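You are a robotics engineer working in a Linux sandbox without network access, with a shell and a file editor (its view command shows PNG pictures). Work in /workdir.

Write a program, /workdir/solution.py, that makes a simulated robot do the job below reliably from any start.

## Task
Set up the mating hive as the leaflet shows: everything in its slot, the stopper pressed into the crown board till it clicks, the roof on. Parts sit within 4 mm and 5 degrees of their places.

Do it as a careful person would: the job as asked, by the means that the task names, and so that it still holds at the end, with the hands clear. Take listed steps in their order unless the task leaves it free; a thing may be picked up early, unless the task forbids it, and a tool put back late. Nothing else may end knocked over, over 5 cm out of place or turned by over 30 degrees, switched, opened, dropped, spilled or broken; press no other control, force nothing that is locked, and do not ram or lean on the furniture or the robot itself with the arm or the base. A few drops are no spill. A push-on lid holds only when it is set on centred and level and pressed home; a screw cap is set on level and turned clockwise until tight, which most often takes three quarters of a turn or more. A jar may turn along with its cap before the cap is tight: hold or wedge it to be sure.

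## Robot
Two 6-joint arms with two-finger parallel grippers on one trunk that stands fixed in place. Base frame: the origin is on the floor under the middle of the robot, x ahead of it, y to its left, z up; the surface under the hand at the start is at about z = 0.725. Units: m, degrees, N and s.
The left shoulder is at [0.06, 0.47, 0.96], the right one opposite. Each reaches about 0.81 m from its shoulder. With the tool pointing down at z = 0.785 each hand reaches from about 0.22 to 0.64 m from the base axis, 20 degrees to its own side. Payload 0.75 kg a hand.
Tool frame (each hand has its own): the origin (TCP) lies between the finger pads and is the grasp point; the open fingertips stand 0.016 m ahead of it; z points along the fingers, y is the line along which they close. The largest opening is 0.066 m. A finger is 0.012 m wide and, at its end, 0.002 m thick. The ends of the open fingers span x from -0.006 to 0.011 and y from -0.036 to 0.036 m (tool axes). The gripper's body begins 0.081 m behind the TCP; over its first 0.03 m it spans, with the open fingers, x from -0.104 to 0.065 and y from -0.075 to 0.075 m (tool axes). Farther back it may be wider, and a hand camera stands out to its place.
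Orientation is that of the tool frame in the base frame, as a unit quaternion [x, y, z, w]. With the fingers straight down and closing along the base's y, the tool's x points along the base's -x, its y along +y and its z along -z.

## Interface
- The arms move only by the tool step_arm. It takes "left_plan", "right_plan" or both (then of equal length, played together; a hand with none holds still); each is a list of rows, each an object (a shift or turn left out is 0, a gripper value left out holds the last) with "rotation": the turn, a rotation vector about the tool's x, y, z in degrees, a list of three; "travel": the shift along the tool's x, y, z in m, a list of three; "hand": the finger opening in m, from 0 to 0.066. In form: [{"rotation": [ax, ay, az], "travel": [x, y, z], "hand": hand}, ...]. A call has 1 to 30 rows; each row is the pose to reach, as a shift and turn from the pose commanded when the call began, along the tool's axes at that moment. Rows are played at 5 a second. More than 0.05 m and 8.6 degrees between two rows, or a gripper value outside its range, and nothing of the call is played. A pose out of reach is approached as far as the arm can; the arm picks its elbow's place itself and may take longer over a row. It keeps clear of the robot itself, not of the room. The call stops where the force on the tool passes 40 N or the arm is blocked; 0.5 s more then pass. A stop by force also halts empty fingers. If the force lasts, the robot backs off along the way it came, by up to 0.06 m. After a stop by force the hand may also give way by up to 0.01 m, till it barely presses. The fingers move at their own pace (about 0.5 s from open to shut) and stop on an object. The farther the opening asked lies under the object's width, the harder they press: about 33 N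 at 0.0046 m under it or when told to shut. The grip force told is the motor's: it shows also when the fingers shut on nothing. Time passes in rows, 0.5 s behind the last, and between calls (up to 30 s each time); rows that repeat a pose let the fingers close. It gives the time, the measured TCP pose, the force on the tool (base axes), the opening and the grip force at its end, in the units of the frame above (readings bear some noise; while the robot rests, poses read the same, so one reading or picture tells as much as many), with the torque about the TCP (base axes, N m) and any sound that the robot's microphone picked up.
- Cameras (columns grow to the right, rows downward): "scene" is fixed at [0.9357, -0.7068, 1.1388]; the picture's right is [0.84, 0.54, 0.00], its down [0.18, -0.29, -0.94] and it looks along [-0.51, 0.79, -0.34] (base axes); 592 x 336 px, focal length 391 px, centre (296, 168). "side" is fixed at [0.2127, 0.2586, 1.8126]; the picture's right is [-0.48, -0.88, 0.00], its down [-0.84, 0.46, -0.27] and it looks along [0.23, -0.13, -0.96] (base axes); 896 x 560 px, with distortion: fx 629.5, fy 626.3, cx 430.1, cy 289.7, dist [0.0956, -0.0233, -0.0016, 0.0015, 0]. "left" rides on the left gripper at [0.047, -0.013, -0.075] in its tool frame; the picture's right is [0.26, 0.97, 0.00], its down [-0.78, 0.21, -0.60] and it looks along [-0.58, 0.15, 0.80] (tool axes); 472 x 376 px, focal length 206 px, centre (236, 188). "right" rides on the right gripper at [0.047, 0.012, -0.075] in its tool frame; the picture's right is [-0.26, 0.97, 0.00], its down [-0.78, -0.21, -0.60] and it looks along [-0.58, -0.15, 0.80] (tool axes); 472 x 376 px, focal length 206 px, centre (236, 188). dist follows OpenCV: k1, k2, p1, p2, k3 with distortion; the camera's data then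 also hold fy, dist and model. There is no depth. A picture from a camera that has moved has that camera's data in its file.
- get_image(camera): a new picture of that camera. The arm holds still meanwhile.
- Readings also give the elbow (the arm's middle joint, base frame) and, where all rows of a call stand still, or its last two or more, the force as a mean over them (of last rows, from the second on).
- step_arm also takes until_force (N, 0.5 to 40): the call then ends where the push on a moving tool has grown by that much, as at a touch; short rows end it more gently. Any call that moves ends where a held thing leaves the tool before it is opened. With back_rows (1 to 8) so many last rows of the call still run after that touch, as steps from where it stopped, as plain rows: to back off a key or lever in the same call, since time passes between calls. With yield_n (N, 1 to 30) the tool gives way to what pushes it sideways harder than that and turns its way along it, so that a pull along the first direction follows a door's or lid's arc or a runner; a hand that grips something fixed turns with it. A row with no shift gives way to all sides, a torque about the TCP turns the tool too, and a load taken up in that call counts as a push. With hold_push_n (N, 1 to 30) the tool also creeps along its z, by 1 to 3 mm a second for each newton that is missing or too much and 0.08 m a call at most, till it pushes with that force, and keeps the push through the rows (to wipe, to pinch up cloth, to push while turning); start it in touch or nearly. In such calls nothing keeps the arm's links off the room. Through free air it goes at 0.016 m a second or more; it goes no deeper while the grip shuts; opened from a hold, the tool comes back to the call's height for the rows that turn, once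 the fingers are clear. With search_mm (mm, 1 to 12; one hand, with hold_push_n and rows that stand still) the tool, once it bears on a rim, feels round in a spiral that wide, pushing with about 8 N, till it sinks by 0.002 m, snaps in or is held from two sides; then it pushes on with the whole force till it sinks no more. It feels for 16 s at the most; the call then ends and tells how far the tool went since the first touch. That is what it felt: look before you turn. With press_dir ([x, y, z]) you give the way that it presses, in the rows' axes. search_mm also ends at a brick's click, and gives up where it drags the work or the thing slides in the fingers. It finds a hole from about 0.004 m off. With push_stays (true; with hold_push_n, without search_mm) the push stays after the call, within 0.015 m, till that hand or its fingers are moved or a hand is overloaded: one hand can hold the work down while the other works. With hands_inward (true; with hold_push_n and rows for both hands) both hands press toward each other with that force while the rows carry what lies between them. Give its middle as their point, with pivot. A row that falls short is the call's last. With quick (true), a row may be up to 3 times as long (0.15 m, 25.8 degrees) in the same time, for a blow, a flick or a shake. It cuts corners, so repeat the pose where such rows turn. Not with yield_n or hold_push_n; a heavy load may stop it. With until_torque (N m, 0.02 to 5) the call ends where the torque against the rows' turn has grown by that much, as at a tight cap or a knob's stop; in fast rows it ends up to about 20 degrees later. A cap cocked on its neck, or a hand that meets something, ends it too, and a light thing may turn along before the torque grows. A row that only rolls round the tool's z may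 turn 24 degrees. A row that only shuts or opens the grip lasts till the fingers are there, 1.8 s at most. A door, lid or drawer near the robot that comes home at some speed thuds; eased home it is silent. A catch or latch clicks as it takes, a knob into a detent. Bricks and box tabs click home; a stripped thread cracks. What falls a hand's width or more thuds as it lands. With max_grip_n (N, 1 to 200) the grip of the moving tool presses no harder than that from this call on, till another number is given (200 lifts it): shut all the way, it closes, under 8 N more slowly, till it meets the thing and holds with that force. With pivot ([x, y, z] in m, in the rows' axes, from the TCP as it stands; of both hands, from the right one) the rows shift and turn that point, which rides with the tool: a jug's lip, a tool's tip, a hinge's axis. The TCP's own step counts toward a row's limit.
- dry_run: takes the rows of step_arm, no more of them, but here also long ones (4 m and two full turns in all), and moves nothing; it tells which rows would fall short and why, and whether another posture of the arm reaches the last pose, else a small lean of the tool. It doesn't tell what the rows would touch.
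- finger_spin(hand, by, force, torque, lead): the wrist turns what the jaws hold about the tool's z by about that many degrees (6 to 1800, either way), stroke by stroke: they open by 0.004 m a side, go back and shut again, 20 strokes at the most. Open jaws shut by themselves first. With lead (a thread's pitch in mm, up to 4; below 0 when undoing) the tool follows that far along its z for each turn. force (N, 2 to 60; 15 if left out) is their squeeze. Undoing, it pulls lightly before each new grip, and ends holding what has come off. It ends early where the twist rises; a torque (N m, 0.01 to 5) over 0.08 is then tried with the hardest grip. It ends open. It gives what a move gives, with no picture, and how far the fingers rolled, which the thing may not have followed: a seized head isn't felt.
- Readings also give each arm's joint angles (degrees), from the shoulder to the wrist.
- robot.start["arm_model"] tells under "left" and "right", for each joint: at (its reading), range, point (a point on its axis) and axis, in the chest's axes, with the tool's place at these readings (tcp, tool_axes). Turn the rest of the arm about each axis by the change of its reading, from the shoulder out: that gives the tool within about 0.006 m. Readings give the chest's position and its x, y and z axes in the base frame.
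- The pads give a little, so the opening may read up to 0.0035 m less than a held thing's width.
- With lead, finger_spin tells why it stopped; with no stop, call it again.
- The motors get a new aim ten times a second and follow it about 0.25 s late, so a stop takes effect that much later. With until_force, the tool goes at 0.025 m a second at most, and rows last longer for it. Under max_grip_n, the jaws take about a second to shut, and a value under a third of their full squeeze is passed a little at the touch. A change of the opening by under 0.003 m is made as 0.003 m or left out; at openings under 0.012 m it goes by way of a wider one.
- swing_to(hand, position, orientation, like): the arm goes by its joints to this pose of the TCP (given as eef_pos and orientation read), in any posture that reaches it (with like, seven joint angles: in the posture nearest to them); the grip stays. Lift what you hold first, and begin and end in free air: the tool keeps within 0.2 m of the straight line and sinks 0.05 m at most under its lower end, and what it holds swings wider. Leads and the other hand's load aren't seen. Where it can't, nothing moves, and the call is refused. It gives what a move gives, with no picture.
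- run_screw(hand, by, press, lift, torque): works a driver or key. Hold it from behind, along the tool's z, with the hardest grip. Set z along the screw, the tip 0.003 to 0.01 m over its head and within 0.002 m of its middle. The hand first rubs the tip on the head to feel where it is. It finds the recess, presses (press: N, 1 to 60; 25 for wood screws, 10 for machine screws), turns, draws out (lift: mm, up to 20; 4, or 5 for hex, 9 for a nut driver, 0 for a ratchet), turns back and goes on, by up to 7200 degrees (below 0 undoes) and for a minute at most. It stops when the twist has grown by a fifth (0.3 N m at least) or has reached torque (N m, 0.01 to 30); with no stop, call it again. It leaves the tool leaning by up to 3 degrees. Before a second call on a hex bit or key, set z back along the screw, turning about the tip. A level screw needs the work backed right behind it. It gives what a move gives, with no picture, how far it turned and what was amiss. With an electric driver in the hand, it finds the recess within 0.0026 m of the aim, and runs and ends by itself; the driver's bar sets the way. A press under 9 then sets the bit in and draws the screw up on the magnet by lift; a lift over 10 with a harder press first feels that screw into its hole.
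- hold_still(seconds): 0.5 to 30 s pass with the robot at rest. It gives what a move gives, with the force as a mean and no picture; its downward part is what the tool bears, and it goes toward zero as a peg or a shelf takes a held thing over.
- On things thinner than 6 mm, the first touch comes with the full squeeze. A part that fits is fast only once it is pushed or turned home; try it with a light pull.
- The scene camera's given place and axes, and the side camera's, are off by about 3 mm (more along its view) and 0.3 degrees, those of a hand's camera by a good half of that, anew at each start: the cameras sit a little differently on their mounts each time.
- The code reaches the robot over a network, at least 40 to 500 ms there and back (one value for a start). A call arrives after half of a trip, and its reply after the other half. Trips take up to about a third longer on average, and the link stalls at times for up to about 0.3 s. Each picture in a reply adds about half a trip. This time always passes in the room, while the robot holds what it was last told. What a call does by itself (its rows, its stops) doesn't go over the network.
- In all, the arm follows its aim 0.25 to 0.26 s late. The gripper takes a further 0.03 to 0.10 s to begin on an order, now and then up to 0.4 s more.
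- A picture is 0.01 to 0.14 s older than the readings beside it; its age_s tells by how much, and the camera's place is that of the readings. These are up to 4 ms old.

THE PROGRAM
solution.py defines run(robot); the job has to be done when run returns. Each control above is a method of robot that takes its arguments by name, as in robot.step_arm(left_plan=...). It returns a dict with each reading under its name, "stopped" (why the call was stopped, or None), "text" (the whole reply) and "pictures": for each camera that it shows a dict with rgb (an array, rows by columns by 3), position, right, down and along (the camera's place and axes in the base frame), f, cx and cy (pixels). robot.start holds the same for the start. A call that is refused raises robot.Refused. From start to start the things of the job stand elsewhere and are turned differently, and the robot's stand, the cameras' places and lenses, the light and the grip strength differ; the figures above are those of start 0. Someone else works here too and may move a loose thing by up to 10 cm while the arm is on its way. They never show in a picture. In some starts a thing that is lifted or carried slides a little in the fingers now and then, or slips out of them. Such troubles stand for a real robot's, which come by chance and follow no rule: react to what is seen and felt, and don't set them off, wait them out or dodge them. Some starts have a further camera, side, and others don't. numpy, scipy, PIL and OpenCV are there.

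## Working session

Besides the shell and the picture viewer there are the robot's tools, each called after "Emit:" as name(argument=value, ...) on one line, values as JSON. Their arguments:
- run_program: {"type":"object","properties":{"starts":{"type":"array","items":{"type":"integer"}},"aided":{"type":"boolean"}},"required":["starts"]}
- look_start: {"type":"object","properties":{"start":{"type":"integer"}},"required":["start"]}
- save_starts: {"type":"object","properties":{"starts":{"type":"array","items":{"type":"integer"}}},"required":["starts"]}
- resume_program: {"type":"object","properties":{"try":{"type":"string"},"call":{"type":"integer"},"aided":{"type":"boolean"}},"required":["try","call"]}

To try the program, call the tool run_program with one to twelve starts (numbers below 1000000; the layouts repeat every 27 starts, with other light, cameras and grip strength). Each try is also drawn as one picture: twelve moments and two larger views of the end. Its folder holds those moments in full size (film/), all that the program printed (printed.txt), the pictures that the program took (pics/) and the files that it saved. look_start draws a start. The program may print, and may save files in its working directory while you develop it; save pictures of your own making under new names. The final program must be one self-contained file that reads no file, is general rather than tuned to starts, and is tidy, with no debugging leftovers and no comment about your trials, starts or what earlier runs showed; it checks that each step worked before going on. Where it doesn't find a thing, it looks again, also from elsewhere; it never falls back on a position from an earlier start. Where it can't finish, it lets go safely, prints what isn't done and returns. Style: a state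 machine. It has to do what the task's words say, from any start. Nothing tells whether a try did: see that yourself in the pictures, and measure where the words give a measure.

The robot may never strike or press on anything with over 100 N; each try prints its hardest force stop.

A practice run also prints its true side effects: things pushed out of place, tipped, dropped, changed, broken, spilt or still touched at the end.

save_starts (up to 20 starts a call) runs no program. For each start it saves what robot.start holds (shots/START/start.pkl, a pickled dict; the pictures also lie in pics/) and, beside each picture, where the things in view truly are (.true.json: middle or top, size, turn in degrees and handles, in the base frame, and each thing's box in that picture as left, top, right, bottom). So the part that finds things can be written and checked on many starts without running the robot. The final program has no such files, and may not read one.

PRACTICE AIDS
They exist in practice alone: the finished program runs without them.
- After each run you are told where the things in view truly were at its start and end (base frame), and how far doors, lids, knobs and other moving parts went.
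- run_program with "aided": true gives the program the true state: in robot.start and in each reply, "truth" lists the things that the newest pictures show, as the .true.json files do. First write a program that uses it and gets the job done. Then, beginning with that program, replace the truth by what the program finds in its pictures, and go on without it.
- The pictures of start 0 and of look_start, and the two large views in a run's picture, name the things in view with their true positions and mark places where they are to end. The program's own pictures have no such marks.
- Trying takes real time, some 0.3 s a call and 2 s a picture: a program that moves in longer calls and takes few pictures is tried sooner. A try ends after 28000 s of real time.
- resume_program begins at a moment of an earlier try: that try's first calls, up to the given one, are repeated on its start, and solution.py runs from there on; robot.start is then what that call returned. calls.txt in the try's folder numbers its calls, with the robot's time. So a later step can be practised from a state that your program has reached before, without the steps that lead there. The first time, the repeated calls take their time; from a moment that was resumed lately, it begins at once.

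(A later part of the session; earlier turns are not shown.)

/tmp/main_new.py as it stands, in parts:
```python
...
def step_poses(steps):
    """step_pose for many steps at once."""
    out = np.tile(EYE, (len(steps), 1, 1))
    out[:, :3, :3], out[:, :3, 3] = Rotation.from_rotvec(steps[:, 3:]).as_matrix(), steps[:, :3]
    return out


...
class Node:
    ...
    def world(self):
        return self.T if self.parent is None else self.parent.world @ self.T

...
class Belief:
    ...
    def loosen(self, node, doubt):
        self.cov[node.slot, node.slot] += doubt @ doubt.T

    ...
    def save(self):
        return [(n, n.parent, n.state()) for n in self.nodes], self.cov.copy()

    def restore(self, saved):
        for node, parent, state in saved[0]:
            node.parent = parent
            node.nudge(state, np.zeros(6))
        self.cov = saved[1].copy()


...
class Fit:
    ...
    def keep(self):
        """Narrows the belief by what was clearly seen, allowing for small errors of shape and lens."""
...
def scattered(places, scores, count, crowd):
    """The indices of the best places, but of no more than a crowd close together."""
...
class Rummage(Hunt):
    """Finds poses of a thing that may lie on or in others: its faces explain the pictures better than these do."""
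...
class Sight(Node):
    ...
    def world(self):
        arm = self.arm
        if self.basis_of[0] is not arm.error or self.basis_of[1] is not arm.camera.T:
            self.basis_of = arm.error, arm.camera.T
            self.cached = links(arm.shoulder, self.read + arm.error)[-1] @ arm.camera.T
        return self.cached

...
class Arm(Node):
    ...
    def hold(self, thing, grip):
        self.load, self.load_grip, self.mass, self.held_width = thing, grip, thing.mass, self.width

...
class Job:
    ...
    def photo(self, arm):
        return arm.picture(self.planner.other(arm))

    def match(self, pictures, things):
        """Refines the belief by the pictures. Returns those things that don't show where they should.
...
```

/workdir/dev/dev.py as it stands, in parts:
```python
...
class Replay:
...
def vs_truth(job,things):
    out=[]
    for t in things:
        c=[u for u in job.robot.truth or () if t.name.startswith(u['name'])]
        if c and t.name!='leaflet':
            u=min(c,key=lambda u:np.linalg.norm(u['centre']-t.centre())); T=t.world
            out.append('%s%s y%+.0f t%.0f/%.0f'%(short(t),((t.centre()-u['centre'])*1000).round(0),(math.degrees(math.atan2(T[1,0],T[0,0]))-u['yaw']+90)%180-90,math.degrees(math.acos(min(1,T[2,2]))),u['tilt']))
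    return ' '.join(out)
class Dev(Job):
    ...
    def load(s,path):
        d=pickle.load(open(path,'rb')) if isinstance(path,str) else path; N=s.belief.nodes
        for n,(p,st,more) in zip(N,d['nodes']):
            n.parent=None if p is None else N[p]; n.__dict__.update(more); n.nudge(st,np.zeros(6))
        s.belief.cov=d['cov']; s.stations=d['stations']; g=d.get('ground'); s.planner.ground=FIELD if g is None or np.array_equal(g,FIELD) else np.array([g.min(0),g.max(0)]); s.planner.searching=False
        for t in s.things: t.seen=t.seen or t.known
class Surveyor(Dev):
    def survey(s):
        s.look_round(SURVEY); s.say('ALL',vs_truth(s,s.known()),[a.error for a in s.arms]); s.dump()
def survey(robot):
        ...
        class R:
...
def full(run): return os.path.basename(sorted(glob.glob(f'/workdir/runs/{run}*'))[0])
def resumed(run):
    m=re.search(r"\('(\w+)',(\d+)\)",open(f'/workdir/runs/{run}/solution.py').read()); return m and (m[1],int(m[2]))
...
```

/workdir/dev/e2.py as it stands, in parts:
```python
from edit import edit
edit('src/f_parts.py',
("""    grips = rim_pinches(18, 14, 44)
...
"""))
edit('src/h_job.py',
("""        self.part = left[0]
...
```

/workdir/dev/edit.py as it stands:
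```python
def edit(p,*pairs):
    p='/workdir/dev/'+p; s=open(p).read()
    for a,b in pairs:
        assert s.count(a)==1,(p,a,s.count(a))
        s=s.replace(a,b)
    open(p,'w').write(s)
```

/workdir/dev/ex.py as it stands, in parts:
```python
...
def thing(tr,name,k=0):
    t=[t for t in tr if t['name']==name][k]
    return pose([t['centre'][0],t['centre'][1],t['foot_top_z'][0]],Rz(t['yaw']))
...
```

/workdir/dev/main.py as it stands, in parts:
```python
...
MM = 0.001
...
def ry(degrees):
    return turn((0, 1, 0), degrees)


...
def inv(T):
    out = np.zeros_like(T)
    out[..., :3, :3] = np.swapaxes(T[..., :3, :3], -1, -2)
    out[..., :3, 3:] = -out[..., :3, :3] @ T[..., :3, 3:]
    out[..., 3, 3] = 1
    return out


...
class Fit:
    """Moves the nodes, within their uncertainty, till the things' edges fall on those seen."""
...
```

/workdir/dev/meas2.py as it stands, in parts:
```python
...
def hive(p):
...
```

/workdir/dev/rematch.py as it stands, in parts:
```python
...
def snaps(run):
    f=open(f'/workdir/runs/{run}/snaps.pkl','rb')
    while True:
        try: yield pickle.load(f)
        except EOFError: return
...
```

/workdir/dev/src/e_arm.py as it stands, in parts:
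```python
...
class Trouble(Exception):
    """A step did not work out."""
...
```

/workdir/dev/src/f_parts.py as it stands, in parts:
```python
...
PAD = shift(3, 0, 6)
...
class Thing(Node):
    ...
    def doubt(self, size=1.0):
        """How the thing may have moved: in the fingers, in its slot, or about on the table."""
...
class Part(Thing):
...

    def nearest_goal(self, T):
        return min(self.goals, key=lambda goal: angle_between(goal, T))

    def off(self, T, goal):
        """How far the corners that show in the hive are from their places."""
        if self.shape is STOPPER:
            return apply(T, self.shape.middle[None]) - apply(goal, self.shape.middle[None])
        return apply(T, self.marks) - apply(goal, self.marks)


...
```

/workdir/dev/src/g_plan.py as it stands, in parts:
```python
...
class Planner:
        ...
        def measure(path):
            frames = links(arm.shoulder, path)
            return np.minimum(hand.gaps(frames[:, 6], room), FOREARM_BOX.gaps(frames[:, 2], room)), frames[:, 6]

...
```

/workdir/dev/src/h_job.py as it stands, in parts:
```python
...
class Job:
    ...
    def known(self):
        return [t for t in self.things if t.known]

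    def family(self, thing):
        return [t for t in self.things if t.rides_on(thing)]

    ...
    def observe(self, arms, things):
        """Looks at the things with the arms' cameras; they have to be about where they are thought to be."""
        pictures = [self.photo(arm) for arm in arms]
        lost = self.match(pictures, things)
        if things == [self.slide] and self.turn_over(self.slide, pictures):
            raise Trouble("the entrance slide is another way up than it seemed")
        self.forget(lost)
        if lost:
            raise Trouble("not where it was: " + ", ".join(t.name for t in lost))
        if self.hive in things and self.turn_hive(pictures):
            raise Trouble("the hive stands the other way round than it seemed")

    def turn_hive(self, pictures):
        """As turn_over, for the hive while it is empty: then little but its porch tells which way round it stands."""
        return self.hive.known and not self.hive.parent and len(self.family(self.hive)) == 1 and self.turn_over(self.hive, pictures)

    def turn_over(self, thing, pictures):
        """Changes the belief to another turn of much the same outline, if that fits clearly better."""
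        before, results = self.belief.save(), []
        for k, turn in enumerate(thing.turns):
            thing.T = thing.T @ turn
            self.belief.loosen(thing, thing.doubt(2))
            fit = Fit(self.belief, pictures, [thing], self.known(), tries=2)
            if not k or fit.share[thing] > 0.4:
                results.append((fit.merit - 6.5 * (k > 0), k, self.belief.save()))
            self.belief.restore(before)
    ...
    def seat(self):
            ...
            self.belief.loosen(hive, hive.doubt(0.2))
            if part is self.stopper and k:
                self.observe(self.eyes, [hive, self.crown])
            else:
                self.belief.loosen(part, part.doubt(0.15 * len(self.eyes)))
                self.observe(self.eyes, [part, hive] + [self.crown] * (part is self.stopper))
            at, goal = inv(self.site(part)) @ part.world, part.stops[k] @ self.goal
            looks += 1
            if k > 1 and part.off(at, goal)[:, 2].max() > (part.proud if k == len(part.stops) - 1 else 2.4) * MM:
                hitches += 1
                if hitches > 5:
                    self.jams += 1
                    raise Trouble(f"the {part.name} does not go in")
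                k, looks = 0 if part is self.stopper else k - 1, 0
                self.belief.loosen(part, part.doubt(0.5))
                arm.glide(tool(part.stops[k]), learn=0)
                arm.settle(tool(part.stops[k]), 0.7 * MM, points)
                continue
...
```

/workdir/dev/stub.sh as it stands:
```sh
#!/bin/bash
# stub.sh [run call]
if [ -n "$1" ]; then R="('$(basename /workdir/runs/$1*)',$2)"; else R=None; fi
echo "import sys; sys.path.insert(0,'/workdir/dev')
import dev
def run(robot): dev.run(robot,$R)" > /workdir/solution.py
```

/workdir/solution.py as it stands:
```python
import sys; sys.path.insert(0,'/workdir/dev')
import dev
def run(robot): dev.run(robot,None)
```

```bash
cd /workdir/dev; python - <<'E'
from edit import edit
edit('src/h_job.py',
('''        if things == [self.slide] and self.turn_over(self.slide, pictures):
            raise Trouble("the entrance slide is another way up than it seemed")
''','''        for part in (arm.load for arm in arms if len(arms) > 1 and arm.load in things):
            if self.fit.share.get(part, 0) < 0.36 and self.turn_over(part, pictures, part.swivels(), 6):
                raise Trouble(f"the {part.name} has turned in the fingers")
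        if things == [self.slide] and self.turn_over(self.slide, pictures, self.slide.turns):
            raise Trouble("the entrance slide is another way up than it seemed")
'''),
('''        return self.hive.known and not self.hive.parent and len(self.family(self.hive)) == 1 and self.turn_over(self.hive, pictures)

    def turn_over(self, thing, pictures):
        """Changes the belief to another turn of much the same outline, if that fits clearly better."""
        before, results = self.belief.save(), []
        for k, turn in enumerate(thing.turns):
            thing.T = thing.T @ turn
            self.belief.loosen(thing, thing.doubt(2))
            fit = Fit(self.belief, pictures, [thing], self.known(), tries=2)
            if not k or fit.share[thing] > 0.4:
''','''        hive = self.hive
        return hive.known and not hive.parent and len(self.family(hive)) == 1 and self.turn_over(hive, pictures, hive.turns)

    def turn_over(self, thing, pictures, turns, play=2):
        """Changes the belief to another of the turns, the first of which is none, if that fits clearly better."""
        before, results = self.belief.save(), []
        for k, turn in enumerate(turns):
            thing.T = thing.T @ turn
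            self.belief.loosen(thing, thing.doubt(play if k else 2))
            fit = Fit(self.belief, pictures, [thing], self.known(), tries=min(play, 4))
            if not k or fit.share[thing] > 0.4:
                fit.keep()
'''),
('''            if k > 1 and part.off(at, goal)[:, 2].max() > (part.proud if k == len(part.stops) - 1 else 2.4) * MM:
''','''            if k and part.off(at, goal)[:, 2].max() > (part.proud if k == len(part.stops) - 1 else 2.4 if k > 1 else 12) * MM:
'''))
edit('src/f_parts.py',
('''    def nearest_goal(self, T):
''','''    def swivels(self):
        """The ways it may have turned between the pads that hold it."""
        pads = inv(self.T) @ PAD
        return [pads @ ry(angle) @ inv(pads) for angle in (0, *range(-66, 67, 12))]

    def nearest_goal(self, T):
'''))
E
./build.sh; python lint.py | grep -v unused; grep -n "turn_over\|turns" src/*.py | grep -v d_search | cut -c1-170; cat src/e_arm.py
```

```text
long lines 0 lines 2495
src/f_parts.py:35:    """A thing on the table. turns: poses of it with much the same outline. rests: the ways it lies, the usual one first.
src/f_parts.py:39:    def __init__(self, name, shape, turns=(EYE,), rests=(EYE,), grips=(), mass=0.0, tumbles=False):
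src/f_parts.py:41:        self.shape, self.turns, self.rests, self.mass, self.tumbles = shape, turns, rests, mass, tumbles
src/f_parts.py:106:def turns_about(shape, *turns):
src/f_parts.py:107:    return [pose(shape.middle) @ T @ pose(-shape.middle) for T in turns]
src/f_parts.py:112:    turns = [middle @ ry(a) @ rz(b) @ inv(middle) for a in QUARTERS for b in (0, 180)]
src/f_parts.py:124:                turns=turns, rests=(rx(64), rx(-90)), grips=grips, mass=0.015, tumbles=True)
src/f_parts.py:137:                grips=rim_pinches(4, 18, 47), mass=0.03, rests=(ry(90),), turns=turns_about(EXCLUDER, EYE, rx(90)))
src/f_parts.py:146:                mass=0.15, rests=(EYE, ry(90), rx(90)), turns=turns_about(FEEDER, *map(rx, QUARTERS)))
src/f_parts.py:154:                 mass=0.04, rests=(EYE, ry(90)), turns=turns_about(FRAME, *map(rx, QUARTERS)))
src/f_parts.py:171:                rests=(EYE, rx(85.3), rx(180)), turns=turns_about(STOPPER, EYE, rx(180), *(T @ rx(88) for T in around)))
src/h_job.py:13:    """The state machine. Each state is a method that returns the next state."""
src/h_job.py:69:        """Refines the belief by the pictures. Returns those things that don't show where they should.
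src/h_job.py:95:            if self.fit.share.get(part, 0) < 0.36 and self.turn_over(part, pictures, part.swivels(), 6):
src/h_job.py:97:        if things == [self.slide] and self.turn_over(self.slide, pictures, self.slide.turns):
src/h_job.py:106:        """As turn_over, for the hive while it is empty: then little but its porch tells which way round it stands."""
src/h_job.py:108:        return hive.known and not hive.parent and len(self.family(hive)) == 1 and self.turn_over(hive, pictures, hive.turns)
src/h_job.py:110:    def turn_over(self, thing, pictures, turns, play=2):
src/h_job.py:111:        """Changes the belief to another of the turns, the first of which is none, if that fits clearly better."""
src/h_job.py:113:        for k, turn in enumerate(turns):
src/h_job.py:149:        options = [(None, guess @ T) for guess in guesses for T in (thing.turns if thing.tumbles or thing not in self.parts else [EYE])]
src/h_job.py:511:        """Sets the free hand where its camera sees the part go in. Returns the arms that look."""


# ------------------------------------------------------------------ the arms

class Trouble(Exception):
    """A step did not work out."""


# Degrees by which each joint rests off its command: by weight (SAG) and, against its last
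# motion, by friction (DRAG). Columns: constant, then per metre of lever of elbow, wrist, hand.
SAG = np.array([(0, 0, 0, 0), (0.164, 1.54, -0.06, 1.535), (-0.103, 0, 0.51, 1.2),
                (0, 0, 0, 6.04), (0.047, 0, 0, 1.77), (0, 0, 0, 0)])
DRAG = np.array([(0.15, 0, 0, 0), (0.052, 0.39, 0.06, 1.285), (0.27, 0, 0.07, 0.425),
                 (0.13, 0, 0, 0), (0.153, 0, 0, 0.43), (0.13, 0, 0, 0)])
HAND_MASS = 0.5
WIDE = 0.066
TIP = shift(3.5, 0, 16)
FINGERTIPS = np.array([(0, 0.03, 0.01), (0, -0.03, 0.01), (0, 0, -0.02)])


def paced(path):
    """The rows after the first, with more between them where the arm is stretched: there, speed reads as a great force."""
    rows = []
    for a, b in zip(path, path[1:]):
        ease = np.clip((min(a[2], b[2]) - 11) / 48, 0.2, 1) ** 1.5
        n = int(np.abs((b - a)[1:3] / (4.5, 6.5)).max() / ease) + 1
        rows += [a + (b - a) * (k + 1) / n for k in range(n)]
    return rows


class Sight(Node):
    """A hand's camera as it stood at given joint readings."""

    def __init__(self, arm):
        self.arm, self.read, self.basis_of, self.cached = arm, arm.read, (None, None), None

    @property
    def world(self):
        arm = self.arm
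        if self.basis_of[0] is not arm.error or self.basis_of[1] is not arm.camera.T:
            self.basis_of = arm.error, arm.camera.T
            self.cached = links(arm.shoulder, self.read + arm.error)[-1] @ arm.camera.T
        return self.cached

    def sway(self, size):
        arm, M = self.arm, np.zeros((6, size))
        M[:, arm.slot] = adjoint(inv(arm.camera.T)) @ jacobian(arm.shoulder, self.read + arm.error)
        M[:, arm.camera.slot] = np.eye(6)
        return M


class Arm(Node):
    """An arm's tool frame. Its uncertain quantities are the errors of the joint readings."""

    def __init__(self, side, robot, belief, call):
        super().__init__(side)
        self.belief, self.call, self.refusal = belief, call, robot.Refused
        self.mirror = 1 if side == "left" else -1
        self.signs = np.array([-self.mirror, 1, 1, -self.mirror, 1, -self.mirror])
        self.shoulder = np.array([0.06, 0.47 * self.mirror, 0.96])
        self.home = np.array([-15.0 * self.mirror, -15, 100, 0, 90, 0])
        self.error, self.read, self.way, self.bias = np.zeros(6), None, np.ones(6), np.zeros((2, 6))
        self.load, self.load_grip, self.mass, self.held_width, self.opening = None, None, 0, 0, WIDE
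        belief.reset(self, np.diag(np.radians([1.2, 1.2, 1.2, 3, 2.2, 3])))
        self.sense(robot.start)
        self.aim, self.aim_is_exact = self.T, False
        self.camera = Node(side + " camera", inv(self.T) @ camera_pose(robot.start["pictures"][side]), self)
        belief.reset(self.camera, spread(1.3, 1.3, 2.5, 0.2, 0.2, 0.2))

    @property
    def q(self):
        return self.read + self.error

    def state(self):
        return self.error

    def nudge(self, state, step):
        self.error = state + np.degrees(step)
        self.T = links(self.shoulder, self.q)[-1]

    def basis(self):
        return jacobian(self.shoulder, self.q)

    def sense(self, reply):
        """Takes the readings in; the tool's pose refines the rounded joint angles."""
        q = np.delete(reply[self.name + "_joint angles"], 2) * self.signs
        told = pose(reply[self.name + "_eef_pos"], Rotation.from_quat(reply[self.name + "_orientation"]).as_matrix())
        weight = 1 / np.array([5e-5] * 3 + [6e-4] * 3)
        A = np.vstack([jacobian(self.shoulder, q) * weight[:, None], np.eye(6) / 5e-4])
        off = np.r_[step_between(links(self.shoulder, q)[-1], told) * weight, np.zeros(6)]
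        q = q + np.degrees(np.linalg.lstsq(A, off, rcond=None)[0])
        if self.read is not None:
            moved = np.abs(q - self.read)
            self.belief.loosen(self, np.diag(np.radians(0.013 * np.sqrt(moved + moved.mean()))))
        self.read, self.width = q, reply[self.name + "_width"]
        self.nudge(self.error, np.zeros(6))

    def hand(self):
        """The boxes of the gripper and of what it holds, in the tool frame."""
        boxes = gripper(self.width)
        return boxes + self.load.shape.solid.moved(self.load.T) if self.load else boxes

    def boxes(self, q=None):
        frames = links(self.shoulder, self.q if q is None else q)
        return gripper(self.width).moved(frames[6]) + FOREARM_BOX.moved(frames[2]) + UPPER_ARM_BOX.moved(frames[1])

    def droop(self, path, ways, push=0):
        """How far the joints will rest off their commands along a path, the fingertips pushing down with so many N."""
        frames = links(self.shoulder, path)
        origins, axes = frames[:, :6, :3, 3], (frames[:, :6, :3, :3] @ JOINT_AXES[:, :, None])[..., 0]

        def lever(frame, point):
            return (np.cross(apply(frames[:, frame], [point]) - origins, (0, 0, -1)) * axes).sum(2)

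        hand = lever(6, (0, 0, -0.1)) - push / (9.81 * HAND_MASS) * lever(6, TIP[:3, 3])
        if self.load:
            hand += self.mass / HAND_MASS * lever(6, apply(self.load.T, self.load.shape.middle))
        levers = np.stack([lever(2, (0, 0, 0)), lever(4, (0, 0, 0)), hand], 2)
        drag = DRAG[:, 0] + np.abs((levers * DRAG[:, 1:]).sum(2))
        return SAG[:, 0] + (levers * SAG[:, 1:]).sum(2) - ways * drag + np.where(ways > 0, *self.bias)

    def follow(self, path, learn=0.0, push=0):
        """Plays joint angles, one set a row, making up for sag and friction."""
        path, ways, turning = paced([self.q, *path]), [], self.q
        for q in path:
            onward = (q - turning) * self.way
            self.way = np.where(onward < -0.02, -self.way, self.way)
            turning = np.where((onward > 0) | (onward < -0.02), q, turning)
            ways.append(self.way)
        path, ways = np.vstack([self.q, path, path[-1]]), np.array([ways[0], *ways, ways[-1]])
        self.play(links(self.shoulder, path - self.error - self.droop(path, ways, push))[:, -1])
        if self.miss(links(self.shoulder, path[-1])[-1]) > 0.04:
            self.lose_aim()
            raise Trouble(f"the {self.name} arm did not get there")
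        miss = np.clip(self.q - path[-1], -1.5, 1.5)
        change = learn * miss * np.minimum(0.5 + np.abs(miss), 1) * np.where([self.way > 0, self.way < 0], 1, 0.5)
        self.bias = np.clip(self.bias + change, -2.5, 2.5)

    def play(self, poses):
        """Commands the tool to the poses in turn, with more rows between them where they are far apart."""
        rows = []
        for A, B in zip([self.aim, *poses], poses):
            step = step_between(A, B)
            n = int(max(np.linalg.norm(step[:3]) / 0.046, np.linalg.norm(step[3:]) / 0.14)) + 1
            rows += [A @ step_pose(step * (k + 1) / n) for k in range(n)]
        for chunk in np.array_split(rows, math.ceil(len(rows) / 28)):
            steps = [step_between(self.aim, T) for T in chunk]
            plan = [{"travel": s[:3].tolist(), "rotation": np.degrees(s[3:]).tolist()} for s in steps]
            stop = self.take_aim(self.call("step_arm", **{self.name + "_plan": plan}), chunk)
            if stop:
                raise Trouble(f"the {self.name} arm {stop}")

    def take_aim(self, reply, rows):
        """Keeps track of the commanded pose after a call with these rows. Tells why it ended early, if it did."""
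        short = re.search(r"out of reach.*?row (\d+)", reply["text"])
        self.aim = rows[min(int(short[1]), len(rows)) - 1 if short else -1]
        self.aim_is_exact &= not short
        if reply["stopped"]:
            self.lose_aim()
            return f"was stopped ({reply['stopped']})"
        return "fell short" if np.linalg.norm((self.aim - rows[-1])[:3, 3]) > 0.008 else None

    def bear_down(self, T, push):
        """With the tool held up near a pose, makes the fingertips push straight down."""
        q = joints_for(self.shoulder, T[None])
        goal = links(self.shoulder, q - self.error - self.droop(q, 0 * q, push))[0, -1]
        self.play(self.aim @ step_poses(np.outer((0.3, 0.6, 0.85, 1, 1, 1), step_between(self.aim, goal))))

    def lose_aim(self):
        """After a stop the commanded pose can only be guessed."""
        self.aim_is_exact = False
        self.aim = links(self.shoulder, self.read - self.droop(self.q[None], 0 * self.way[None])[0])[-1]

    def travel(self, chain):
        """Goes by straight lines in joint space through free air."""
        if not self.aim_is_exact:
            q = self.read - self.droop(self.q[None], 0 * self.way[None])[0]
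            T = links(self.shoulder, q)[-1]
            with suppress(self.refusal):
                reply = self.call("swing_to", hand=self.name, position=T[:3, 3].tolist(), like=np.insert(q * self.signs, 2, 0).tolist(),
                                  orientation=Rotation.from_matrix(T[:3, :3]).as_quat().tolist())
                self.aim_is_exact = True
                self.take_aim(reply, [T])
        path = []
        for a, b in zip(chain, chain[1:]):
            n = int(np.abs((b - a) / (3.5, 3.5, 5, 7, 6, 9)).max()) + 3
            path += list(a + (b - a) * (1 - np.cos(np.linspace(0.6, math.pi, n)))[:, None] / 2)
        self.follow(np.array(path), learn=0.3)

    def glide(self, goal, pace=0.012, learn=0.5, push=0):
        """Moves the tool along a straight line, easing off at the end."""
        step = step_between(self.T, goal)
        n = int(max(np.linalg.norm(step[:3]) / pace, np.linalg.norm(step[3:]) / 0.08) + 2.5)
        share = 1 - (1 - np.arange(1, n + 1) / n) ** 1.7
        poses = self.T @ step_poses(step * share[:, None])
        if leeway(self.shoulder, poses).min() < min(-2, leeway(self.shoulder, self.T) - 1):
            raise Trouble(f"the {self.name} arm cannot reach there")
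        self.follow(joints_for(self.shoulder, poses), learn, push)

    def miss(self, goal, points=FINGERTIPS):
        """How far the worst of some points on the tool is off its goal; height counts little."""
        return np.linalg.norm((apply(self.T, points) - apply(goal, points)) * (1, 1, 0.35), axis=1).max()

    def settle(self, goal, within=0.8 * MM, points=FINGERTIPS):
        for _ in range(4):
            if self.miss(goal, points) > within:
                self.glide(goal)

    def grip(self, opening):
        if abs(opening - self.opening) > MM:
            self.opening = opening
            self.take_aim(self.call("step_arm", **{self.name + "_plan": [{"hand": float(opening)}] * 3}), [self.aim])

    def open(self):
        self.grip(WIDE)

    def hold(self, thing, grip):
        self.load, self.load_grip, self.mass, self.held_width = thing, grip, thing.mass, self.width

    def has_lost_load(self):
        return self.load is not None and self.width < 0.4 * self.held_width

    def picture(self, other):
        picture = Picture(self.call("get_image", camera=self.name)["pictures"][self.name], Sight(self))
        picture.cover(apply(self.T, finger_hulls(self.width)), 3)
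        picture.cover(apply(other.T, finger_hulls(other.width)), 3)
        picture.cover(other.boxes().corners()[-6:], 2)
        return picture
```

```bash
cd /workdir/dev; ls /workdir/runs/068_start3050/st | tr '\n' ' '; python - <<'E'
from edit import edit
edit('dev.py',('''        for t in s.things: t.seen=t.seen or t.known
''','''        for t in s.things:
            t.seen=t.seen or t.known
            if isinstance(t.parent,Arm): t.parent.hold(t,None)
'''))
E
sed -n 300,306p /workdir/runs/068_start3050/calls.txt | cut -c1-150; wc -l /tmp/o_old /tmp/o_new
```

```text
0029.pkl 0054.pkl 0108.pkl 0155.pkl 0203.pkl 0224.pkl 0269.pkl 0303.pkl 0333.pkl 0335.pkl 0336.pkl 0342.pkl 0410.pkl 0417.pkl 0466.pkl 0468.pkl 0491.pkl 0563.pkl 0616.pkl 0660.pkl 0715.pkl 0753.pkl 0792.pkl 300 607.6 s get_image
301 607.8 s get_image
302 612.9 s step_arm
303 615.9 s step_arm
304 621.2 s get_image
305 627.1 s step_arm
306 629.1 s step_arm
  51 /tmp/o_old
  51 /tmp/o_new
 102 total
```

```bash
cd /workdir/dev; ./stub.sh 068_start3050 303; cat /workdir/solution.py; for s in 3057 3043 3047 3054 3056; do echo == $s; grep -B4 -A2 "Trouble" /workdir/runs/068_start$s/log.txt | cut -c1-200 | head -24; done
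```

```text
import sys; sys.path.insert(0,'/workdir/dev')
import dev
def run(robot): dev.run(robot,('068_start3050',303))
== 3057
 139   345s    lower True [-1.   1.1  1.3] miss 1.8 F [-1.3, -3.0, 5.5]
 141   345s match rl exclud 0.55/120 hive 0.70/946 | off [  1.5 -10.   97.7] [-7.7 -0.   0.2]  0.9s exclud[ 8. -2. -2.] y+1 t8/7 hive[10.  1.  0.] y+0 t0/0
 146   352s match rl exclud 0.57/117 hive 0.67/962 | off [ -0.2  -2.1 101.1] [-2.3 -0.3 -0. ]  1.0s exclud[ 8. -4. -3.] y+0 t2/2 hive[10. -0.  0.] y+0 t0/0
 152   361s match rl exclud 0.56/120 hive 0.67/973 | off [ -0.7  -2.9 100.7] [-2.7  0.  -0. ]  0.9s exclud[ 8. -4. -3.] y+0 t3/2 hive[9. 0. 0.] y+0 t0/0
Trouble: the right arm cannot reach there
 155   368s match r exclud 0.64/64  0.1s exclud[ 8. -2. -4.] y+1 t3/2
 161   386s match rl exclud 0.50/166 hive 0.69/948 | off [ -1.5   3.1 129.3] [-1.3 -0.5 -0.7]  0.9s exclud[9. 1. 0.] y+1 t1/1 hive[9. 2. 0.] y+0 t0/0
== 3043
 140   367s match rl exclud 0.40/115 hive 0.64/740 | off [-0.7 -0.  96.9] [0.2 0.1 0. ]  1.0s exclud[-2. -1.  1.] y-0 t0/1 hive[-2. -2.  0.] y-0 t0/0
 145   379s    lower True [ 0.  -0.1  0.4] miss 0.3 F [0.3, -0.1, 4.5]
 147   379s match rl exclud 0.18/65 hive 0.59/433 | off [ 0.4 -1.1  0.7] [-0.5 -0.1 -0. ]  0.7s exclud[-2. -1.  1.] y-0 t1/0 hive[-2. -2.  0.] y-0 t0/0
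 154   390s match rl hive 0.61/665 | off [ 0.5 -1.3  0.6] [-0.5 -0.1  0. ] LOST ['queen excluder'] 1.5s exclud[-2. -1.  1.] y-0 t1/0 hive[-2. -2.  0.] y-0 t0/0
Trouble: not where it was: queen excluder
 156   395s match r hive 0.55/633 roof 0.56/89 holder 0.38/15 fr1 0.56/25 fr2 0.38/21  0.5s hive[-2. -2.  0.] y-0 t0/0 roof[-0. -2. -0.] y-1 t0/0
 158   399s match r hive 0.66/560 roof 0.67/116 leafle 0.81/33 board 0.28/9 feeder 0.19/3 fr1 0.60/98 fr2 0.66/78 fr3 0.73/52 fr4 0.60/30  0.7s hive[-3. -3.  0.] y-0 t0/0 roof[-1. -3. -0.] y-0 t0/0
--
 475  1013s match l roof 0.69/172  0.1s roof[ 1. -1. -0.] y-1 t0/0
 477  1018s    lower True [-0.2  0.3  0.2] miss 0.4 F [0.6, -0.7, 2.8]
 478  1019s    width 19.6
   [480] heard: thud | stopped in row 11 (left hand): the held thing left the tool; the commanded pose is now the measured one
Trouble: the left arm was stopped (stopped in row 11 (left hand): the held thing left the tool; the commanded pose is now the measured one)
 484  1030s match l hive 0.66/193 leafle 0.91/23 holder 0.48/6  0.4s hive[-1. -0.  0.] y-1 t0/0
 487  1040s match r hive 0.86/59 leafle 0.89/51  0.1s hive[-2. -0.  0.] y-0 t0/0
== 3047
Taking the crown board
 418   754s take left crown board tilt 0 q [-15.  38.  96.   0.  46.  70.] w 17.0
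 420   762s match l roof 0.33/55 board 0.71/276  0.3s roof[ 5. -5. -0.] y-0 t0/0 board[ 4. -3.  0.] y-0 t0/0
 423   767s match l board 0.23/250 LOST ['crown board'] 0.2s board[-12. -67.   0.] y-1 t0/0
Trouble: not where it was: crown board
 426   771s match l hive 0.63/220 roof 0.44/132 leafle 0.85/54 holder 0.62/21  0.8s hive[ 2. -3.  0.] y+0 t0/0 roof[ 2. -3. -0.] y+0 t0/0
 430   784s match l hive 0.69/159 roof 0.62/127 leafle 0.33/19  0.4s hive[0. 0. 0.] y+0 t0/0 roof[ 1. -0. -0.] y-0 t0/0
== 3054
Taking the fondant feeder
 154   363s take left fondant feeder tilt 20 q [ -54.   50.   61.  -17.   56. -126.] w 8.0
 158   382s match l hive 0.68/472 holder 0.53/108 feeder 0.75/197 slide 0.46/38 exclud 0.57/55 fr1 0.66/214 fr2 0.37/20  1.2s hive[ 3. -1.  0.] y-0 t0/0 holder[ 2. -2.  0.] y-1 t0/0
 161   388s match l feeder 0.10/181 LOST ['fondant feeder'] 0.2s feeder[69. 37.  0.] y+1 t0/0
Trouble: not where it was: fondant feeder
 165   395s match l hive 0.66/471 roof 0.68/43 leafle 0.76/39 holder 0.43/141 board 0.62/100 fr1 0.61/100 fr2 0.68/168 fr3 0.70/174 fr4 0.75/39  1.0s hive[ 1. -2.  0.] y-0 t0/0 roof[ 3. -3. -0.] y-1 t
 168   405s match r hive 0.55/256 roof 0.50/12 leafle 0.62/74 holder 0.35/221 board 0.66/48 fr1 0.57/43 fr2 0.54/49 fr3 0.80/75 fr4 0.47/60  1.1s hive[ 1. -3.  0.] y-0 t0/0 roof[ 1. -4. -0.] y-0 t0/0
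--
 392   821s match r fr4 0.49/122 holder 0.52/431  0.5s fr4[ 1. -2.  2.] y+0 t1/0 holder[ 3. -3.  0.] y+1 t0/0
 395   828s    lower True [0.4 0.2 0.6] miss 0.5 F [-3.5, -1.2, 1.2]
 396   830s    width 17.1
   [397] stopped in row 7 (right hand): the held thing left the tool; the commanded pose is now the measured one
Trouble: the right arm was stopped (stopped in row 7 (right hand): the held thing left the tool; the commanded pose is now the measured one)
 401   838s match r leafle 0.85/82 holder 0.48/351 holder 0.58/64 stoppe 0.62/22  0.6s hive[ 2. -1.  0.] y-0 t0/0 roof[ 3. -4. -0.] y-0 t0/0
 403   846s match r hive 0.53/146 holder 0.54/496 holder 0.78/104  0.7s hive[ 1. -6.  0.] y-0 t0/0 roof[ 3. -4. -0.] y-0 t0/0
== 3056
 546  1100s match l board 0.50/222  0.2s board[0. 2. 0.] y+1 t0/0
 548  1104s    lower True [-0.  -0.2 -0.7] miss 0.3 F [-2.3, 0.0, 1.0]
 549  1106s    width 17.3
   [550] stopped in row 6 (left hand): the held thing left the tool; the commanded pose is now the measured one
Trouble: the left arm was stopped (stopped in row 6 (left hand): the held thing left the tool; the commanded pose is now the measured one)
 557  1121s match l roof 0.56/203  0.2s hive[ 2. -1.  0.] y+1 t0/0 roof[ 1. -0. -0.] y+0 t0/0
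 559  1126s match l hive 0.43/37 roof 0.60/231 leafle 0.55/91  0.4s hive[ 2. -1.  0.] y+1 t0/0 roof[ 0. -0. -0.] y+0 t0/0
--
Taking the stopper
 594  1191s take right stopper tilt 15 q [   8.   35.  104.   21.   46. -114.] w 26.0
 597  1203s match r holder 0.63/334 holder 0.69/114 stoppe 0.68/55  0.4s holder[6. 0. 0.] y+0 t0/0 holder[ 5. -1.  0.] y+0 t0/0
 600  1208s match r stoppe 0.00/65 LOST ['stopper'] 0.1s stoppe[ 58. -32.   0.] y-78 t0/0
Trouble: not where it was: stopper
 603  1214s match r hive 0.51/27 holder 0.69/549 holder 0.76/70  0.4s hive[ 5. -2.  0.] y+1 t0/0 roof[ 0. -0. -0.] y+0 t0/0
 605  1218s match r holder 0.72/150 holder 0.70/133  0.3s hive[ 4. -1.  0.] y+1 t0/0 roof[ 0. -0. -0.] y+0 t0/0
```

Emit:
resume_program(try="068_start3050", call=303, aided=true)

```text
start 3050: the program ran to its end; ended at 725 s after 44 calls; force stops 0; side effects: none; picture: runs/069_start3050/film.png
truly, at the start (base frame, m): mating hive middle [0.496, -0.024, 0.784], turned 88.0 degrees; fondant feeder middle [0.312, 0.008, 0.773], turned -32.0 degrees; comb frame middle [0.523, -0.186, 0.781], turned -88.0 degrees; comb frame middle [0.525, -0.23, 0.781], turned -88.0 degrees; comb frame middle [0.526, -0.274, 0.781], turned -88.0 degrees; comb frame middle [0.528, -0.318, 0.781], turned -88.0 degrees; queen excluder middle [0.529, -0.358, 0.786], turned -88.0 degrees; entrance slide middle [0.584, -0.415, 0.73], turned 133.0 degrees; crown board middle [0.639, 0.326, 0.736], turned 92.0 degrees; hive roof middle [0.328, 0.301, 0.758], turned -87.0 degrees; stopper middle [0.384, -0.426, 0.736], turned 75.0 degrees; slide holder middle [0.36, -0.3, 0.741], turned 0.0 degrees; frame holder middle [0.526, -0.27, 0.738], turned -88.0 degrees
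truly, at the end (base frame, m): mating hive middle [0.371, -0.046, 0.784], turned 143.0 degrees; fondant feeder middle [0.301, -0.007, 0.785], turned 143.0 degrees; comb frame middle [0.376, -0.064, 0.793], turned 143.0 degrees; comb frame middle [0.322, -0.205, 0.769], turned -138.0 degrees; comb frame middle [0.526, -0.274, 0.781], turned -88.0 degrees; comb frame middle [0.528, -0.318, 0.781], turned -88.0 degrees; queen excluder middle [0.328, -0.027, 0.786], turned 143.0 degrees; entrance slide middle [0.443, -0.017, 0.765], turned 143.0 degrees; crown board middle [0.639, 0.326, 0.736], turned 92.0 degrees; hive roof middle [0.328, 0.301, 0.758], turned -87.0 degrees; stopper middle [0.384, -0.426, 0.736], turned 75.0 degrees; slide holder middle [0.36, -0.3, 0.741], turned 0.0 degrees; frame holder middle [0.526, -0.27, 0.738], turned -88.0 degrees
Trouble: not where it was: comb frame 2 x27; Not done: comb frame 2, comb frame 3, comb frame 4, crown board, stopp x1 |  347   724s END placed ['slide', 'exclud', 'feeder', 'fr1'] real 133s
```

```bash
cd /workdir/dev; cut -c1-200 /workdir/runs/069_start3050/log.txt | (head -30; echo ...; tail -14)
```

```text
 303     0s ALL hive[12.  7.  0.] y-0 t0/0 roof[  9. -10.  -0.] y-1 t0/0 holder[ 5. -3.  0.] y-0 t0/0 board[ 3. -2.  0.] y-0 t0/0 feeder[11.  8. -0.] y-0 t0/0 holder[ 3. -3.  0.] y-0 t0/0 slide[12.  6
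 304     0s match r fr2 0.14/114  0.1s fr2[ 13.  11. -26.] y-0 t3/33
 307   623s match rl hive 0.63/946 | off [ -0.7  -4.8 104.9] [ 1.2 -0.1  0.3] LOST ['comb frame 2'] 2.0s fr2[ 14.  13. -23.] y-0 t1/31 hive[ 5. -0.  0.] y-1 t0/0
Trouble: not where it was: comb frame 2
 310   631s match r fr2 0.10/95 LOST ['comb frame 2'] 0.2s fr2[ 15.  13. -25.] y-0 t1/31
Trouble: not where it was: comb frame 2
 311   631s match r fr2 0.12/93 LOST ['comb frame 2'] 0.2s fr2[ 15.  13. -26.] y-0 t1/31
Trouble: not where it was: comb frame 2
 312   631s match r fr2 0.06/118 LOST ['comb frame 2'] 0.2s fr2[ 15.  13. -27.] y-0 t1/31
Trouble: not where it was: comb frame 2
 313   631s match r fr2 0.08/107 LOST ['comb frame 2'] 0.2s fr2[ 15.  12. -28.] y-0 t1/31
Trouble: not where it was: comb frame 2
 314   631s match r fr2 0.05/126 LOST ['comb frame 2'] 0.2s fr2[ 15.  12. -29.] y-0 t1/31
Trouble: not where it was: comb frame 2
 315   631s match r fr2 0.08/88 LOST ['comb frame 2'] 0.2s fr2[ 15.  12. -30.] y-0 t1/31
Trouble: not where it was: comb frame 2
 316   631s match r fr2 0.10/97 LOST ['comb frame 2'] 0.2s fr2[ 15.  12. -31.] y-0 t1/31
Trouble: not where it was: comb frame 2
 317   631s match r fr2 0.07/111 LOST ['comb frame 2'] 0.2s fr2[ 15.  12. -31.] y-0 t1/30
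Trouble: not where it was: comb frame 2
 318   631s match r fr2 0.08/124 LOST ['comb frame 2'] 0.2s fr2[ 15.  12. -32.] y-0 t1/30
Trouble: not where it was: comb frame 2
 319   631s match r fr2 0.07/127 LOST ['comb frame 2'] 0.2s fr2[ 15.  12. -32.] y-0 t1/30
Trouble: not where it was: comb frame 2
 320   631s match r fr2 0.09/111 LOST ['comb frame 2'] 0.2s fr2[ 15.  12. -32.] y-0 t1/30
Trouble: not where it was: comb frame 2
 321   631s match r fr2 0.08/108 LOST ['comb frame 2'] 0.2s fr2[ 15.  12. -32.] y-0 t1/30
Trouble: not where it was: comb frame 2
 322   631s match r fr2 0.07/117 LOST ['comb frame 2'] 0.2s fr2[ 15.  12. -32.] y-0 t1/30
Trouble: not where it was: comb frame 2
...
```

```bash
cd /workdir/dev; cat > sw.py <<'E'
from rematch import *
def test(run,n0,n1,limit=0.36,least=2):
    name=full(run); r=Replay(name); R=resumed(name); calls=[x for x in r.L[1:] if not isinstance(x[2],str)]; base=R[1] if R else 0
    if R: r.start=dict(r.start)
    job=Dev(r); job.snap=lambda *a:None
    for S in snaps(name):
        if not n0<=S['n']<=n1 or len(S['pics'])<least: continue
        job.load(S); things=[job.things[k] for k in S['things']]
        held=[t for t in things if isinstance(t.parent,Arm) and t is not job.hive]
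        if not held: continue
        t=held[0]; pics=[]
        for n in S['pics']:
            _,a,rep=calls[n-1-base]; r.n=n; r.truth=rep.get('truth') or r.truth; arm=job.arms[a['camera']=='right']
            arm.call=lambda *x,**k:rep; pics.append(job.photo(arm))
        job.depth=1; lost=Job.match(job,pics,things); sh=job.fit.share.get(t,0)
        if sh>limit: continue
        pads=inv(t.T)@PAD; before=job.belief.save(); out=[]; t0=time.process_time()
        hunt=Rummage(pics,t.shape,[u for u in job.known() if u is not t],job.planner.ground,job.rng)
        steps=job.rng.normal(size=(4900,6))*(0.012,0,0.012,0,0.6,0)
        turns=pads@step_poses(steps)@inv(pads); sc=hunt.measure(t.world@turns)[0]
        ks=scattered(steps[:,[0,2,4]]*(6,6,0.4),sc,6,1)
        for k,T in enumerate([EYE,*turns[ks]]):
            t.T=t.T@T; job.belief.loosen(t,t.doubt(3 if k else 2))
            f=Fit(job.belief,pics,[t],job.known(),tries=2); out.append((f.merit,k,f.share[t],f.due[t],vs_truth(job,[t]))); job.belief.restore(before)
        b=max(out[1:])
        print(name[-4:],S['n'],len(pics),'%.2f'%sh,'| now %.1f %.2f/%.0f %s'%(out[0][0],*out[0][2:]),'| best %+.1f k%d %.2f/%.0f %s'%(b[0]-out[0][0],*b[1:]),'%.0fs'%(time.process_time()-t0),flush=True)
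if __name__=='__main__': test(sys.argv[1],int(sys.argv[2]),int(sys.argv[3]),least=int(sys.argv[4]))
E
python sw.py 068_start3050 296 505 1; python sw.py 069_start3050 300 312 1; grep -n "def viewpoint" -A42 src/g_plan.py
```

```text
3050 301 2 0.00 | now -8.2 0.06/130 fr2[ 18.  14. -22.] y-1 t0/33 | best +4.0 k6 0.17/118 fr2[ 12.   8. -34.] y-1 t3/33 1s
3050 304 1 0.14 | now -4.6 0.14/113 fr2[ 13.  11. -27.] y-1 t2/33 | best +2.4 k2 0.19/70 fr2[ 15.  14. -48.] y-1 t12/33 1s
3050 308 2 0.14 | now -11.0 0.15/291 fr2[ 11.   8. -26.] y-1 t2/32 | best +26.0 k1 0.59/253 fr2[ 4. -0.  0.] y+0 t32/32 2s
3050 325 2 0.14 | now -8.7 0.12/190 fr2[ 13.  11. -34.] y-0 t1/43 | best +14.1 k4 0.51/207 fr2[ 5. -0.  1.] y-0 t43/43 2s
3050 331 2 0.00 | now -9.4 0.12/185 fr2[ 14.  11. -34.] y+1 t3/44 | best +14.7 k6 0.49/212 fr2[6. 1. 1.] y+1 t44/44 2s
3050 334 1 0.09 | now -3.5 0.12/62 fr2[ 14.  16. -38.] y-0 t5/44 | best +2.4 k1 0.25/68 fr2[ 19.  23. -45.] y-0 t26/44 1s
3050 336 1 0.06 | now -4.9 0.06/81 fr2[ 13.  14. -35.] y+0 t1/44 | best +5.1 k3 0.34/72 fr2[ 26.  32. -43.] y-0 t37/44 1s
3050 337 1 0.31 | now -1.5 0.19/59 fr2[ 15.  17. -43.] y+0 t8/44 | best +3.4 k5 0.39/99 fr2[ 16.  18. -45.] y-0 t12/44 1s
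3050 340 2 0.20 | now -8.7 0.21/372 fr2[ 15.  15. -46.] y+1 t11/53 | best +5.0 k1 0.34/223 fr2[ 3. -2. -1.] y+2 t49/53 2s
3050 343 1 0.32 | now 0.8 0.33/92 fr2[ 15.  16. -48.] y+1 t12/53 | best -1.2 k3 0.29/88 fr2[ 18.  20. -53.] y+1 t7/53 1s
3050 347 2 0.14 | now -11.1 0.15/264 fr2[  0.  -6. -46.] y+1 t4/64 | best +8.5 k6 0.37/198 fr2[ 5.  1. -1.] y+0 t60/64 2s
3050 361 2 0.15 | now -5.9 0.17/177 fr2[-18.  28.  21.] y-1 t5/0 | best +12.1 k5 0.49/232 fr2[ 3. -0.  0.] y-1 t60/60 2s
3050 367 2 0.14 | now -6.8 0.14/175 fr2[-21.  23.  18.] y-1 t1/0 | best +12.6 k2 0.46/225 fr2[ 4. -1.  0.] y-0 t54/53 2s
3050 373 2 0.18 | now -6.0 0.16/170 fr2[  2.  -5. -38.] y-0 t2/52 | best +11.3 k1 0.44/224 fr2[ 4. -1.  0.] y-0 t52/52 2s
3050 379 2 0.17 | now -5.8 0.16/160 fr2[-21.  24.  20.] y-0 t4/0 | best +10.1 k2 0.44/218 fr2[ 4. -1. -0.] y-0 t52/52 2s
3050 388 2 0.17 | now -6.6 0.16/170 fr2[-20.  25.  18.] y-1 t8/0 | best +10.6 k3 0.44/211 fr2[ 5. -1.  0.] y+1 t52/52 2s
3050 391 2 0.18 | now -5.4 0.17/172 fr2[-22.  23.  21.] y+0 t1/0 | best +8.6 k2 0.45/216 fr2[ 4. -1. -0.] y+1 t52/52 2s
3050 397 2 0.16 | now -6.2 0.17/168 fr2[-15.  32.  19.] y-0 t8/0 | best +12.1 k3 0.45/218 fr2[ 4. -1. -0.] y+0 t52/52 1s
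3050 402 2 0.16 | now -5.7 0.16/161 fr2[  6.   0. -38.] y-0 t3/52 | best +2.1 k3 0.25/180 fr2[11.  7. -9.] y+1 t70/52 2s
3050 408 2 0.00 | now -5.6 0.17/158 fr2[  6.   1. -38.] y+1 t4/52 | best +10.3 k3 0.44/198 fr2[ 4. -0.  0.] y+1 t52/52 2s
3050 411 1 0.13 | now -1.4 0.13/34 fr2[  2.  -3. -42.] y+1 t3/52 | best +0.9 k1 0.29/97 fr2[  0.  -5. -53.] y+1 t10/52 1s
3050 415 2 0.00 | now -17.2 0.11/327 fr2[ 19.  17. -54.] y-0 t19/55 | best +25.4 k1 0.57/212 fr2[ 5. -0. -0.] y+0 t55/55 2s
3050 418 1 0.17 | now -1.0 0.17/31 fr2[  6.   3. -41.] y+1 t1/55 | best -0.2 k3 0.15/32 fr2[ 18.  17. -42.] y+0 t18/55 1s
3050 424 2 0.22 | now -4.0 0.24/230 fr2[ -5.  -9. -23.] y-0 t0/56 | best -4.6 k5 0.14/194 fr2[ 0. -5. -3.] y-0 t4/56 2s
3050 428 2 0.16 | now -7.7 0.19/281 fr2[-5. -9. -9.] y-0 t10/56 | best +22.1 k6 0.58/310 fr2[ 5.  0. -0.] y-0 t56/56 2s
3050 431 2 0.17 | now -7.5 0.18/238 fr2[ -6. -10. -11.] y-1 t0/47 | best +21.6 k1 0.59/305 fr2[ 3. -0. -1.] y+0 t46/47 2s
3050 441 2 0.32 | now 0.7 0.32/174 fr2[ -1.  -6. -16.] y-1 t5/33 | best +0.8 k1 0.47/110 fr2[ -3.  -8. -15.] y+0 t32/33 1s
3050 447 2 0.35 | now 1.5 0.34/159 fr2[ -4.  -9. -22.] y-1 t2/33 | best -0.0 k4 0.35/159 fr2[ -6. -11. -21.] y-0 t15/33 1s
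3050 453 2 0.30 | now 0.6 0.32/133 fr2[ -3.  -8. -31.] y-1 t1/33 | best +1.1 k5 0.43/116 fr2[ 4. -2. -3.] y+0 t33/33 1s
3050 459 2 0.20 | now 1.4 0.35/156 fr2[ -3. -10. -33.] y-1 t3/32 | best -2.8 k3 0.30/122 fr2[  1.  -6. -10.] y+0 t31/32 1s
3050 467 1 0.11 | now -3.0 0.10/61 fr2[ -3. -10. -34.] y-1 t1/30 | best +2.2 k3 0.19/23 fr2[ 10.   6. -46.] y-3 t37/30 1s
3050 469 1 0.15 | now -1.4 0.23/75 fr2[ -4.  -9. -36.] y-1 t3/30 | best +0.7 k5 0.22/26 fr2[ 12.   9. -48.] y-3 t36/30 1s
3050 475 2 0.15 | now -8.3 0.46/236 fr2[ -5. -12.  -2.] y-0 t34/33 | best +4.9 k5 0.50/255 fr2[-1. -7. -2.] y-1 t34/33 2s
3050 480 2 0.31 | now 2.6 0.40/222 fr2[ 7.  0. -7.] y+0 t3/5 | best +10.1 k3 0.59/208 fr2[8. 2. 1.] y+0 t5/5 1s
3050 483 2 0.32 | now 2.3 0.38/219 fr2[ 6.  0. -7.] y+0 t1/2 | best +10.4 k4 0.58/197 fr2[7. 1. 2.] y+0 t1/2 2s
3050 492 1 0.17 | now -1.4 0.24/58 fr2[  7.  -0. -11.] y+1 t2/1 | best +0.8 k5 0.35/74 fr2[ 38.  36. -15.] y-0 t87/1 1s
3050 496 2 0.15 | now -3.2 0.21/86 fr2[ 5. -1. -8.] y+1 t10/10 | best -1.0 k5 0.20/131 fr2[ 10.  22. -24.] y+1 t23/10 1s
3050 500 2 0.16 | now -4.2 0.19/103 fr2[ 5. -0. -6.] y+1 t9/10 | best -0.4 k4 0.21/156 fr2[ 19.  46. -21.] y+0 t52/10 1s
3050 304 1 0.14 | now -4.5 0.11/94 fr2[ 14.  12. -26.] y-0 t4/33 | best +2.5 k4 0.15/48 fr2[ 21.  22. -29.] y-1 t33/33 1s
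3050 307 2 0.00 | now -6.3 0.22/115 fr2[  4.   0. -19.] y+0 t11/31 | best +2.5 k6 0.16/91 fr2[32. 37.  1.] y-0 t69/31 1s
3050 310 1 0.10 | now -7.1 0.08/119 fr2[ 11.   9. -22.] y-0 t9/31 | best +5.6 k4 0.19/47 fr2[ 26.  27. -35.] y-1 t37/31 1s
3050 311 1 0.12 | now -5.4 0.09/90 fr2[  9.   5. -21.] y+0 t8/31 | best +4.8 k4 0.29/51 fr2[ 29.  32. -27.] y-1 t32/31 1s
3050 312 1 0.06 | now -6.8 0.08/114 fr2[ 11.   9. -21.] y-0 t12/31 | best +4.7 k3 0.23/76 fr2[ 19.  18. -51.] y-2 t11/31 1s
110:    def viewpoint(self, arm, targets, focus, room):
111-        """The tool pose from which the camera best measures the targets, given as (shape, pose)."""
112-        tools = self.lookouts(arm, focus, room, (160, 210, 270, 350), (12, 27, 42, 57), [arm.T])
113-        if not len(tools):
114-            return None
115-        q = joints_for(arm.shoulder, tools)
116-        cost = 0.15 * (np.abs(q - arm.q).max(1) > 1) + 0.002 * np.abs(q - arm.q).max(1)
117-        for shape, T in targets:
118-            near = np.argsort(np.linalg.norm(apply(T, shape.points) - focus, axis=1) * self.rng.uniform(0.3, 1, len(shape.points)))
119-            some = self.rng.permutation(near[:max(70, len(near) // 2)])[:70]
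120-            points, along = apply(T, shape.points[some]), shape.ways[some] @ T[:3, :3].T
121-            cost += [self.vagueness(arm, tool, points, along, focus, room) for tool in tools]
122-        return tools[np.argmin(cost)]
123-
124-    @staticmethod
125-    def vagueness(arm, tool, points, along, focus, room):
126-        """The logarithm of the error left after seeing these edge points from a tool pose."""
127-        camera = tool @ arm.camera.T
128-        local, eye = apply(inv(camera), points), camera[:3, 3]
129-        seen = (np.abs(local[:, :2]) < local[:, 2:] * (1.05, 0.82)).all(1)
130-        seen &= ~room.hide(eye[None], points) & ~OPEN_FINGERS.hide(arm.camera.T[None, :3, 3], apply(inv(tool), points))
131-        ray = points[seen] - eye
132-        normal = np.cross(unit(ray), along[seen]) / np.linalg.norm(ray, axis=1, keepdims=True)
133-        J = np.c_[normal, np.cross(points[seen] - focus, normal) / 0.06]
134-        return 0.5 * math.log(np.trace(np.linalg.inv(J.T @ J + 0.5 * np.eye(6))))
135-
136-    def pick_costs(self, thing, grips, rise=RISE):
137-        """For each arm and grip, the cost of taking the thing from where it is."""
138-        if isinstance(thing.parent, Arm):
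139-            return np.where([[arm.load is thing and g is arm.load_grip for g in grips] for arm in self.arms], 0, np.inf)
140-        poses = thing.world @ np.array([g.T for g in grips])
141-        way = np.stack([poses, poses @ shift(z=-BACK_OFF), shift(z=rise) @ poses], 1)
142-        cost = np.array([strain(arm, way) for arm in self.arms]) + [g.cost for g in grips]
143-        for tool in self.tried:
144-            apart = inv(tool) @ poses
145-            cost += 1.5 * (apart[:, 1, 1] * apart[:, 2, 2]) ** 30 * (np.linalg.norm(apart[:, :3, 3], axis=1) < 0.025)
146-        within = np.flatnonzero(np.isfinite(cost).any(0))
147-        room = sum((t.boxes() for t in self.things if t.parent is thing), self.room(thing))
148-        if len(within):
149-            cost[:, within] += squeeze(grip_gaps([grips[k] for k in within], thing.world, room))
150-        return cost
151-
152-    def place_costs(self, part, hives, room=None):
```

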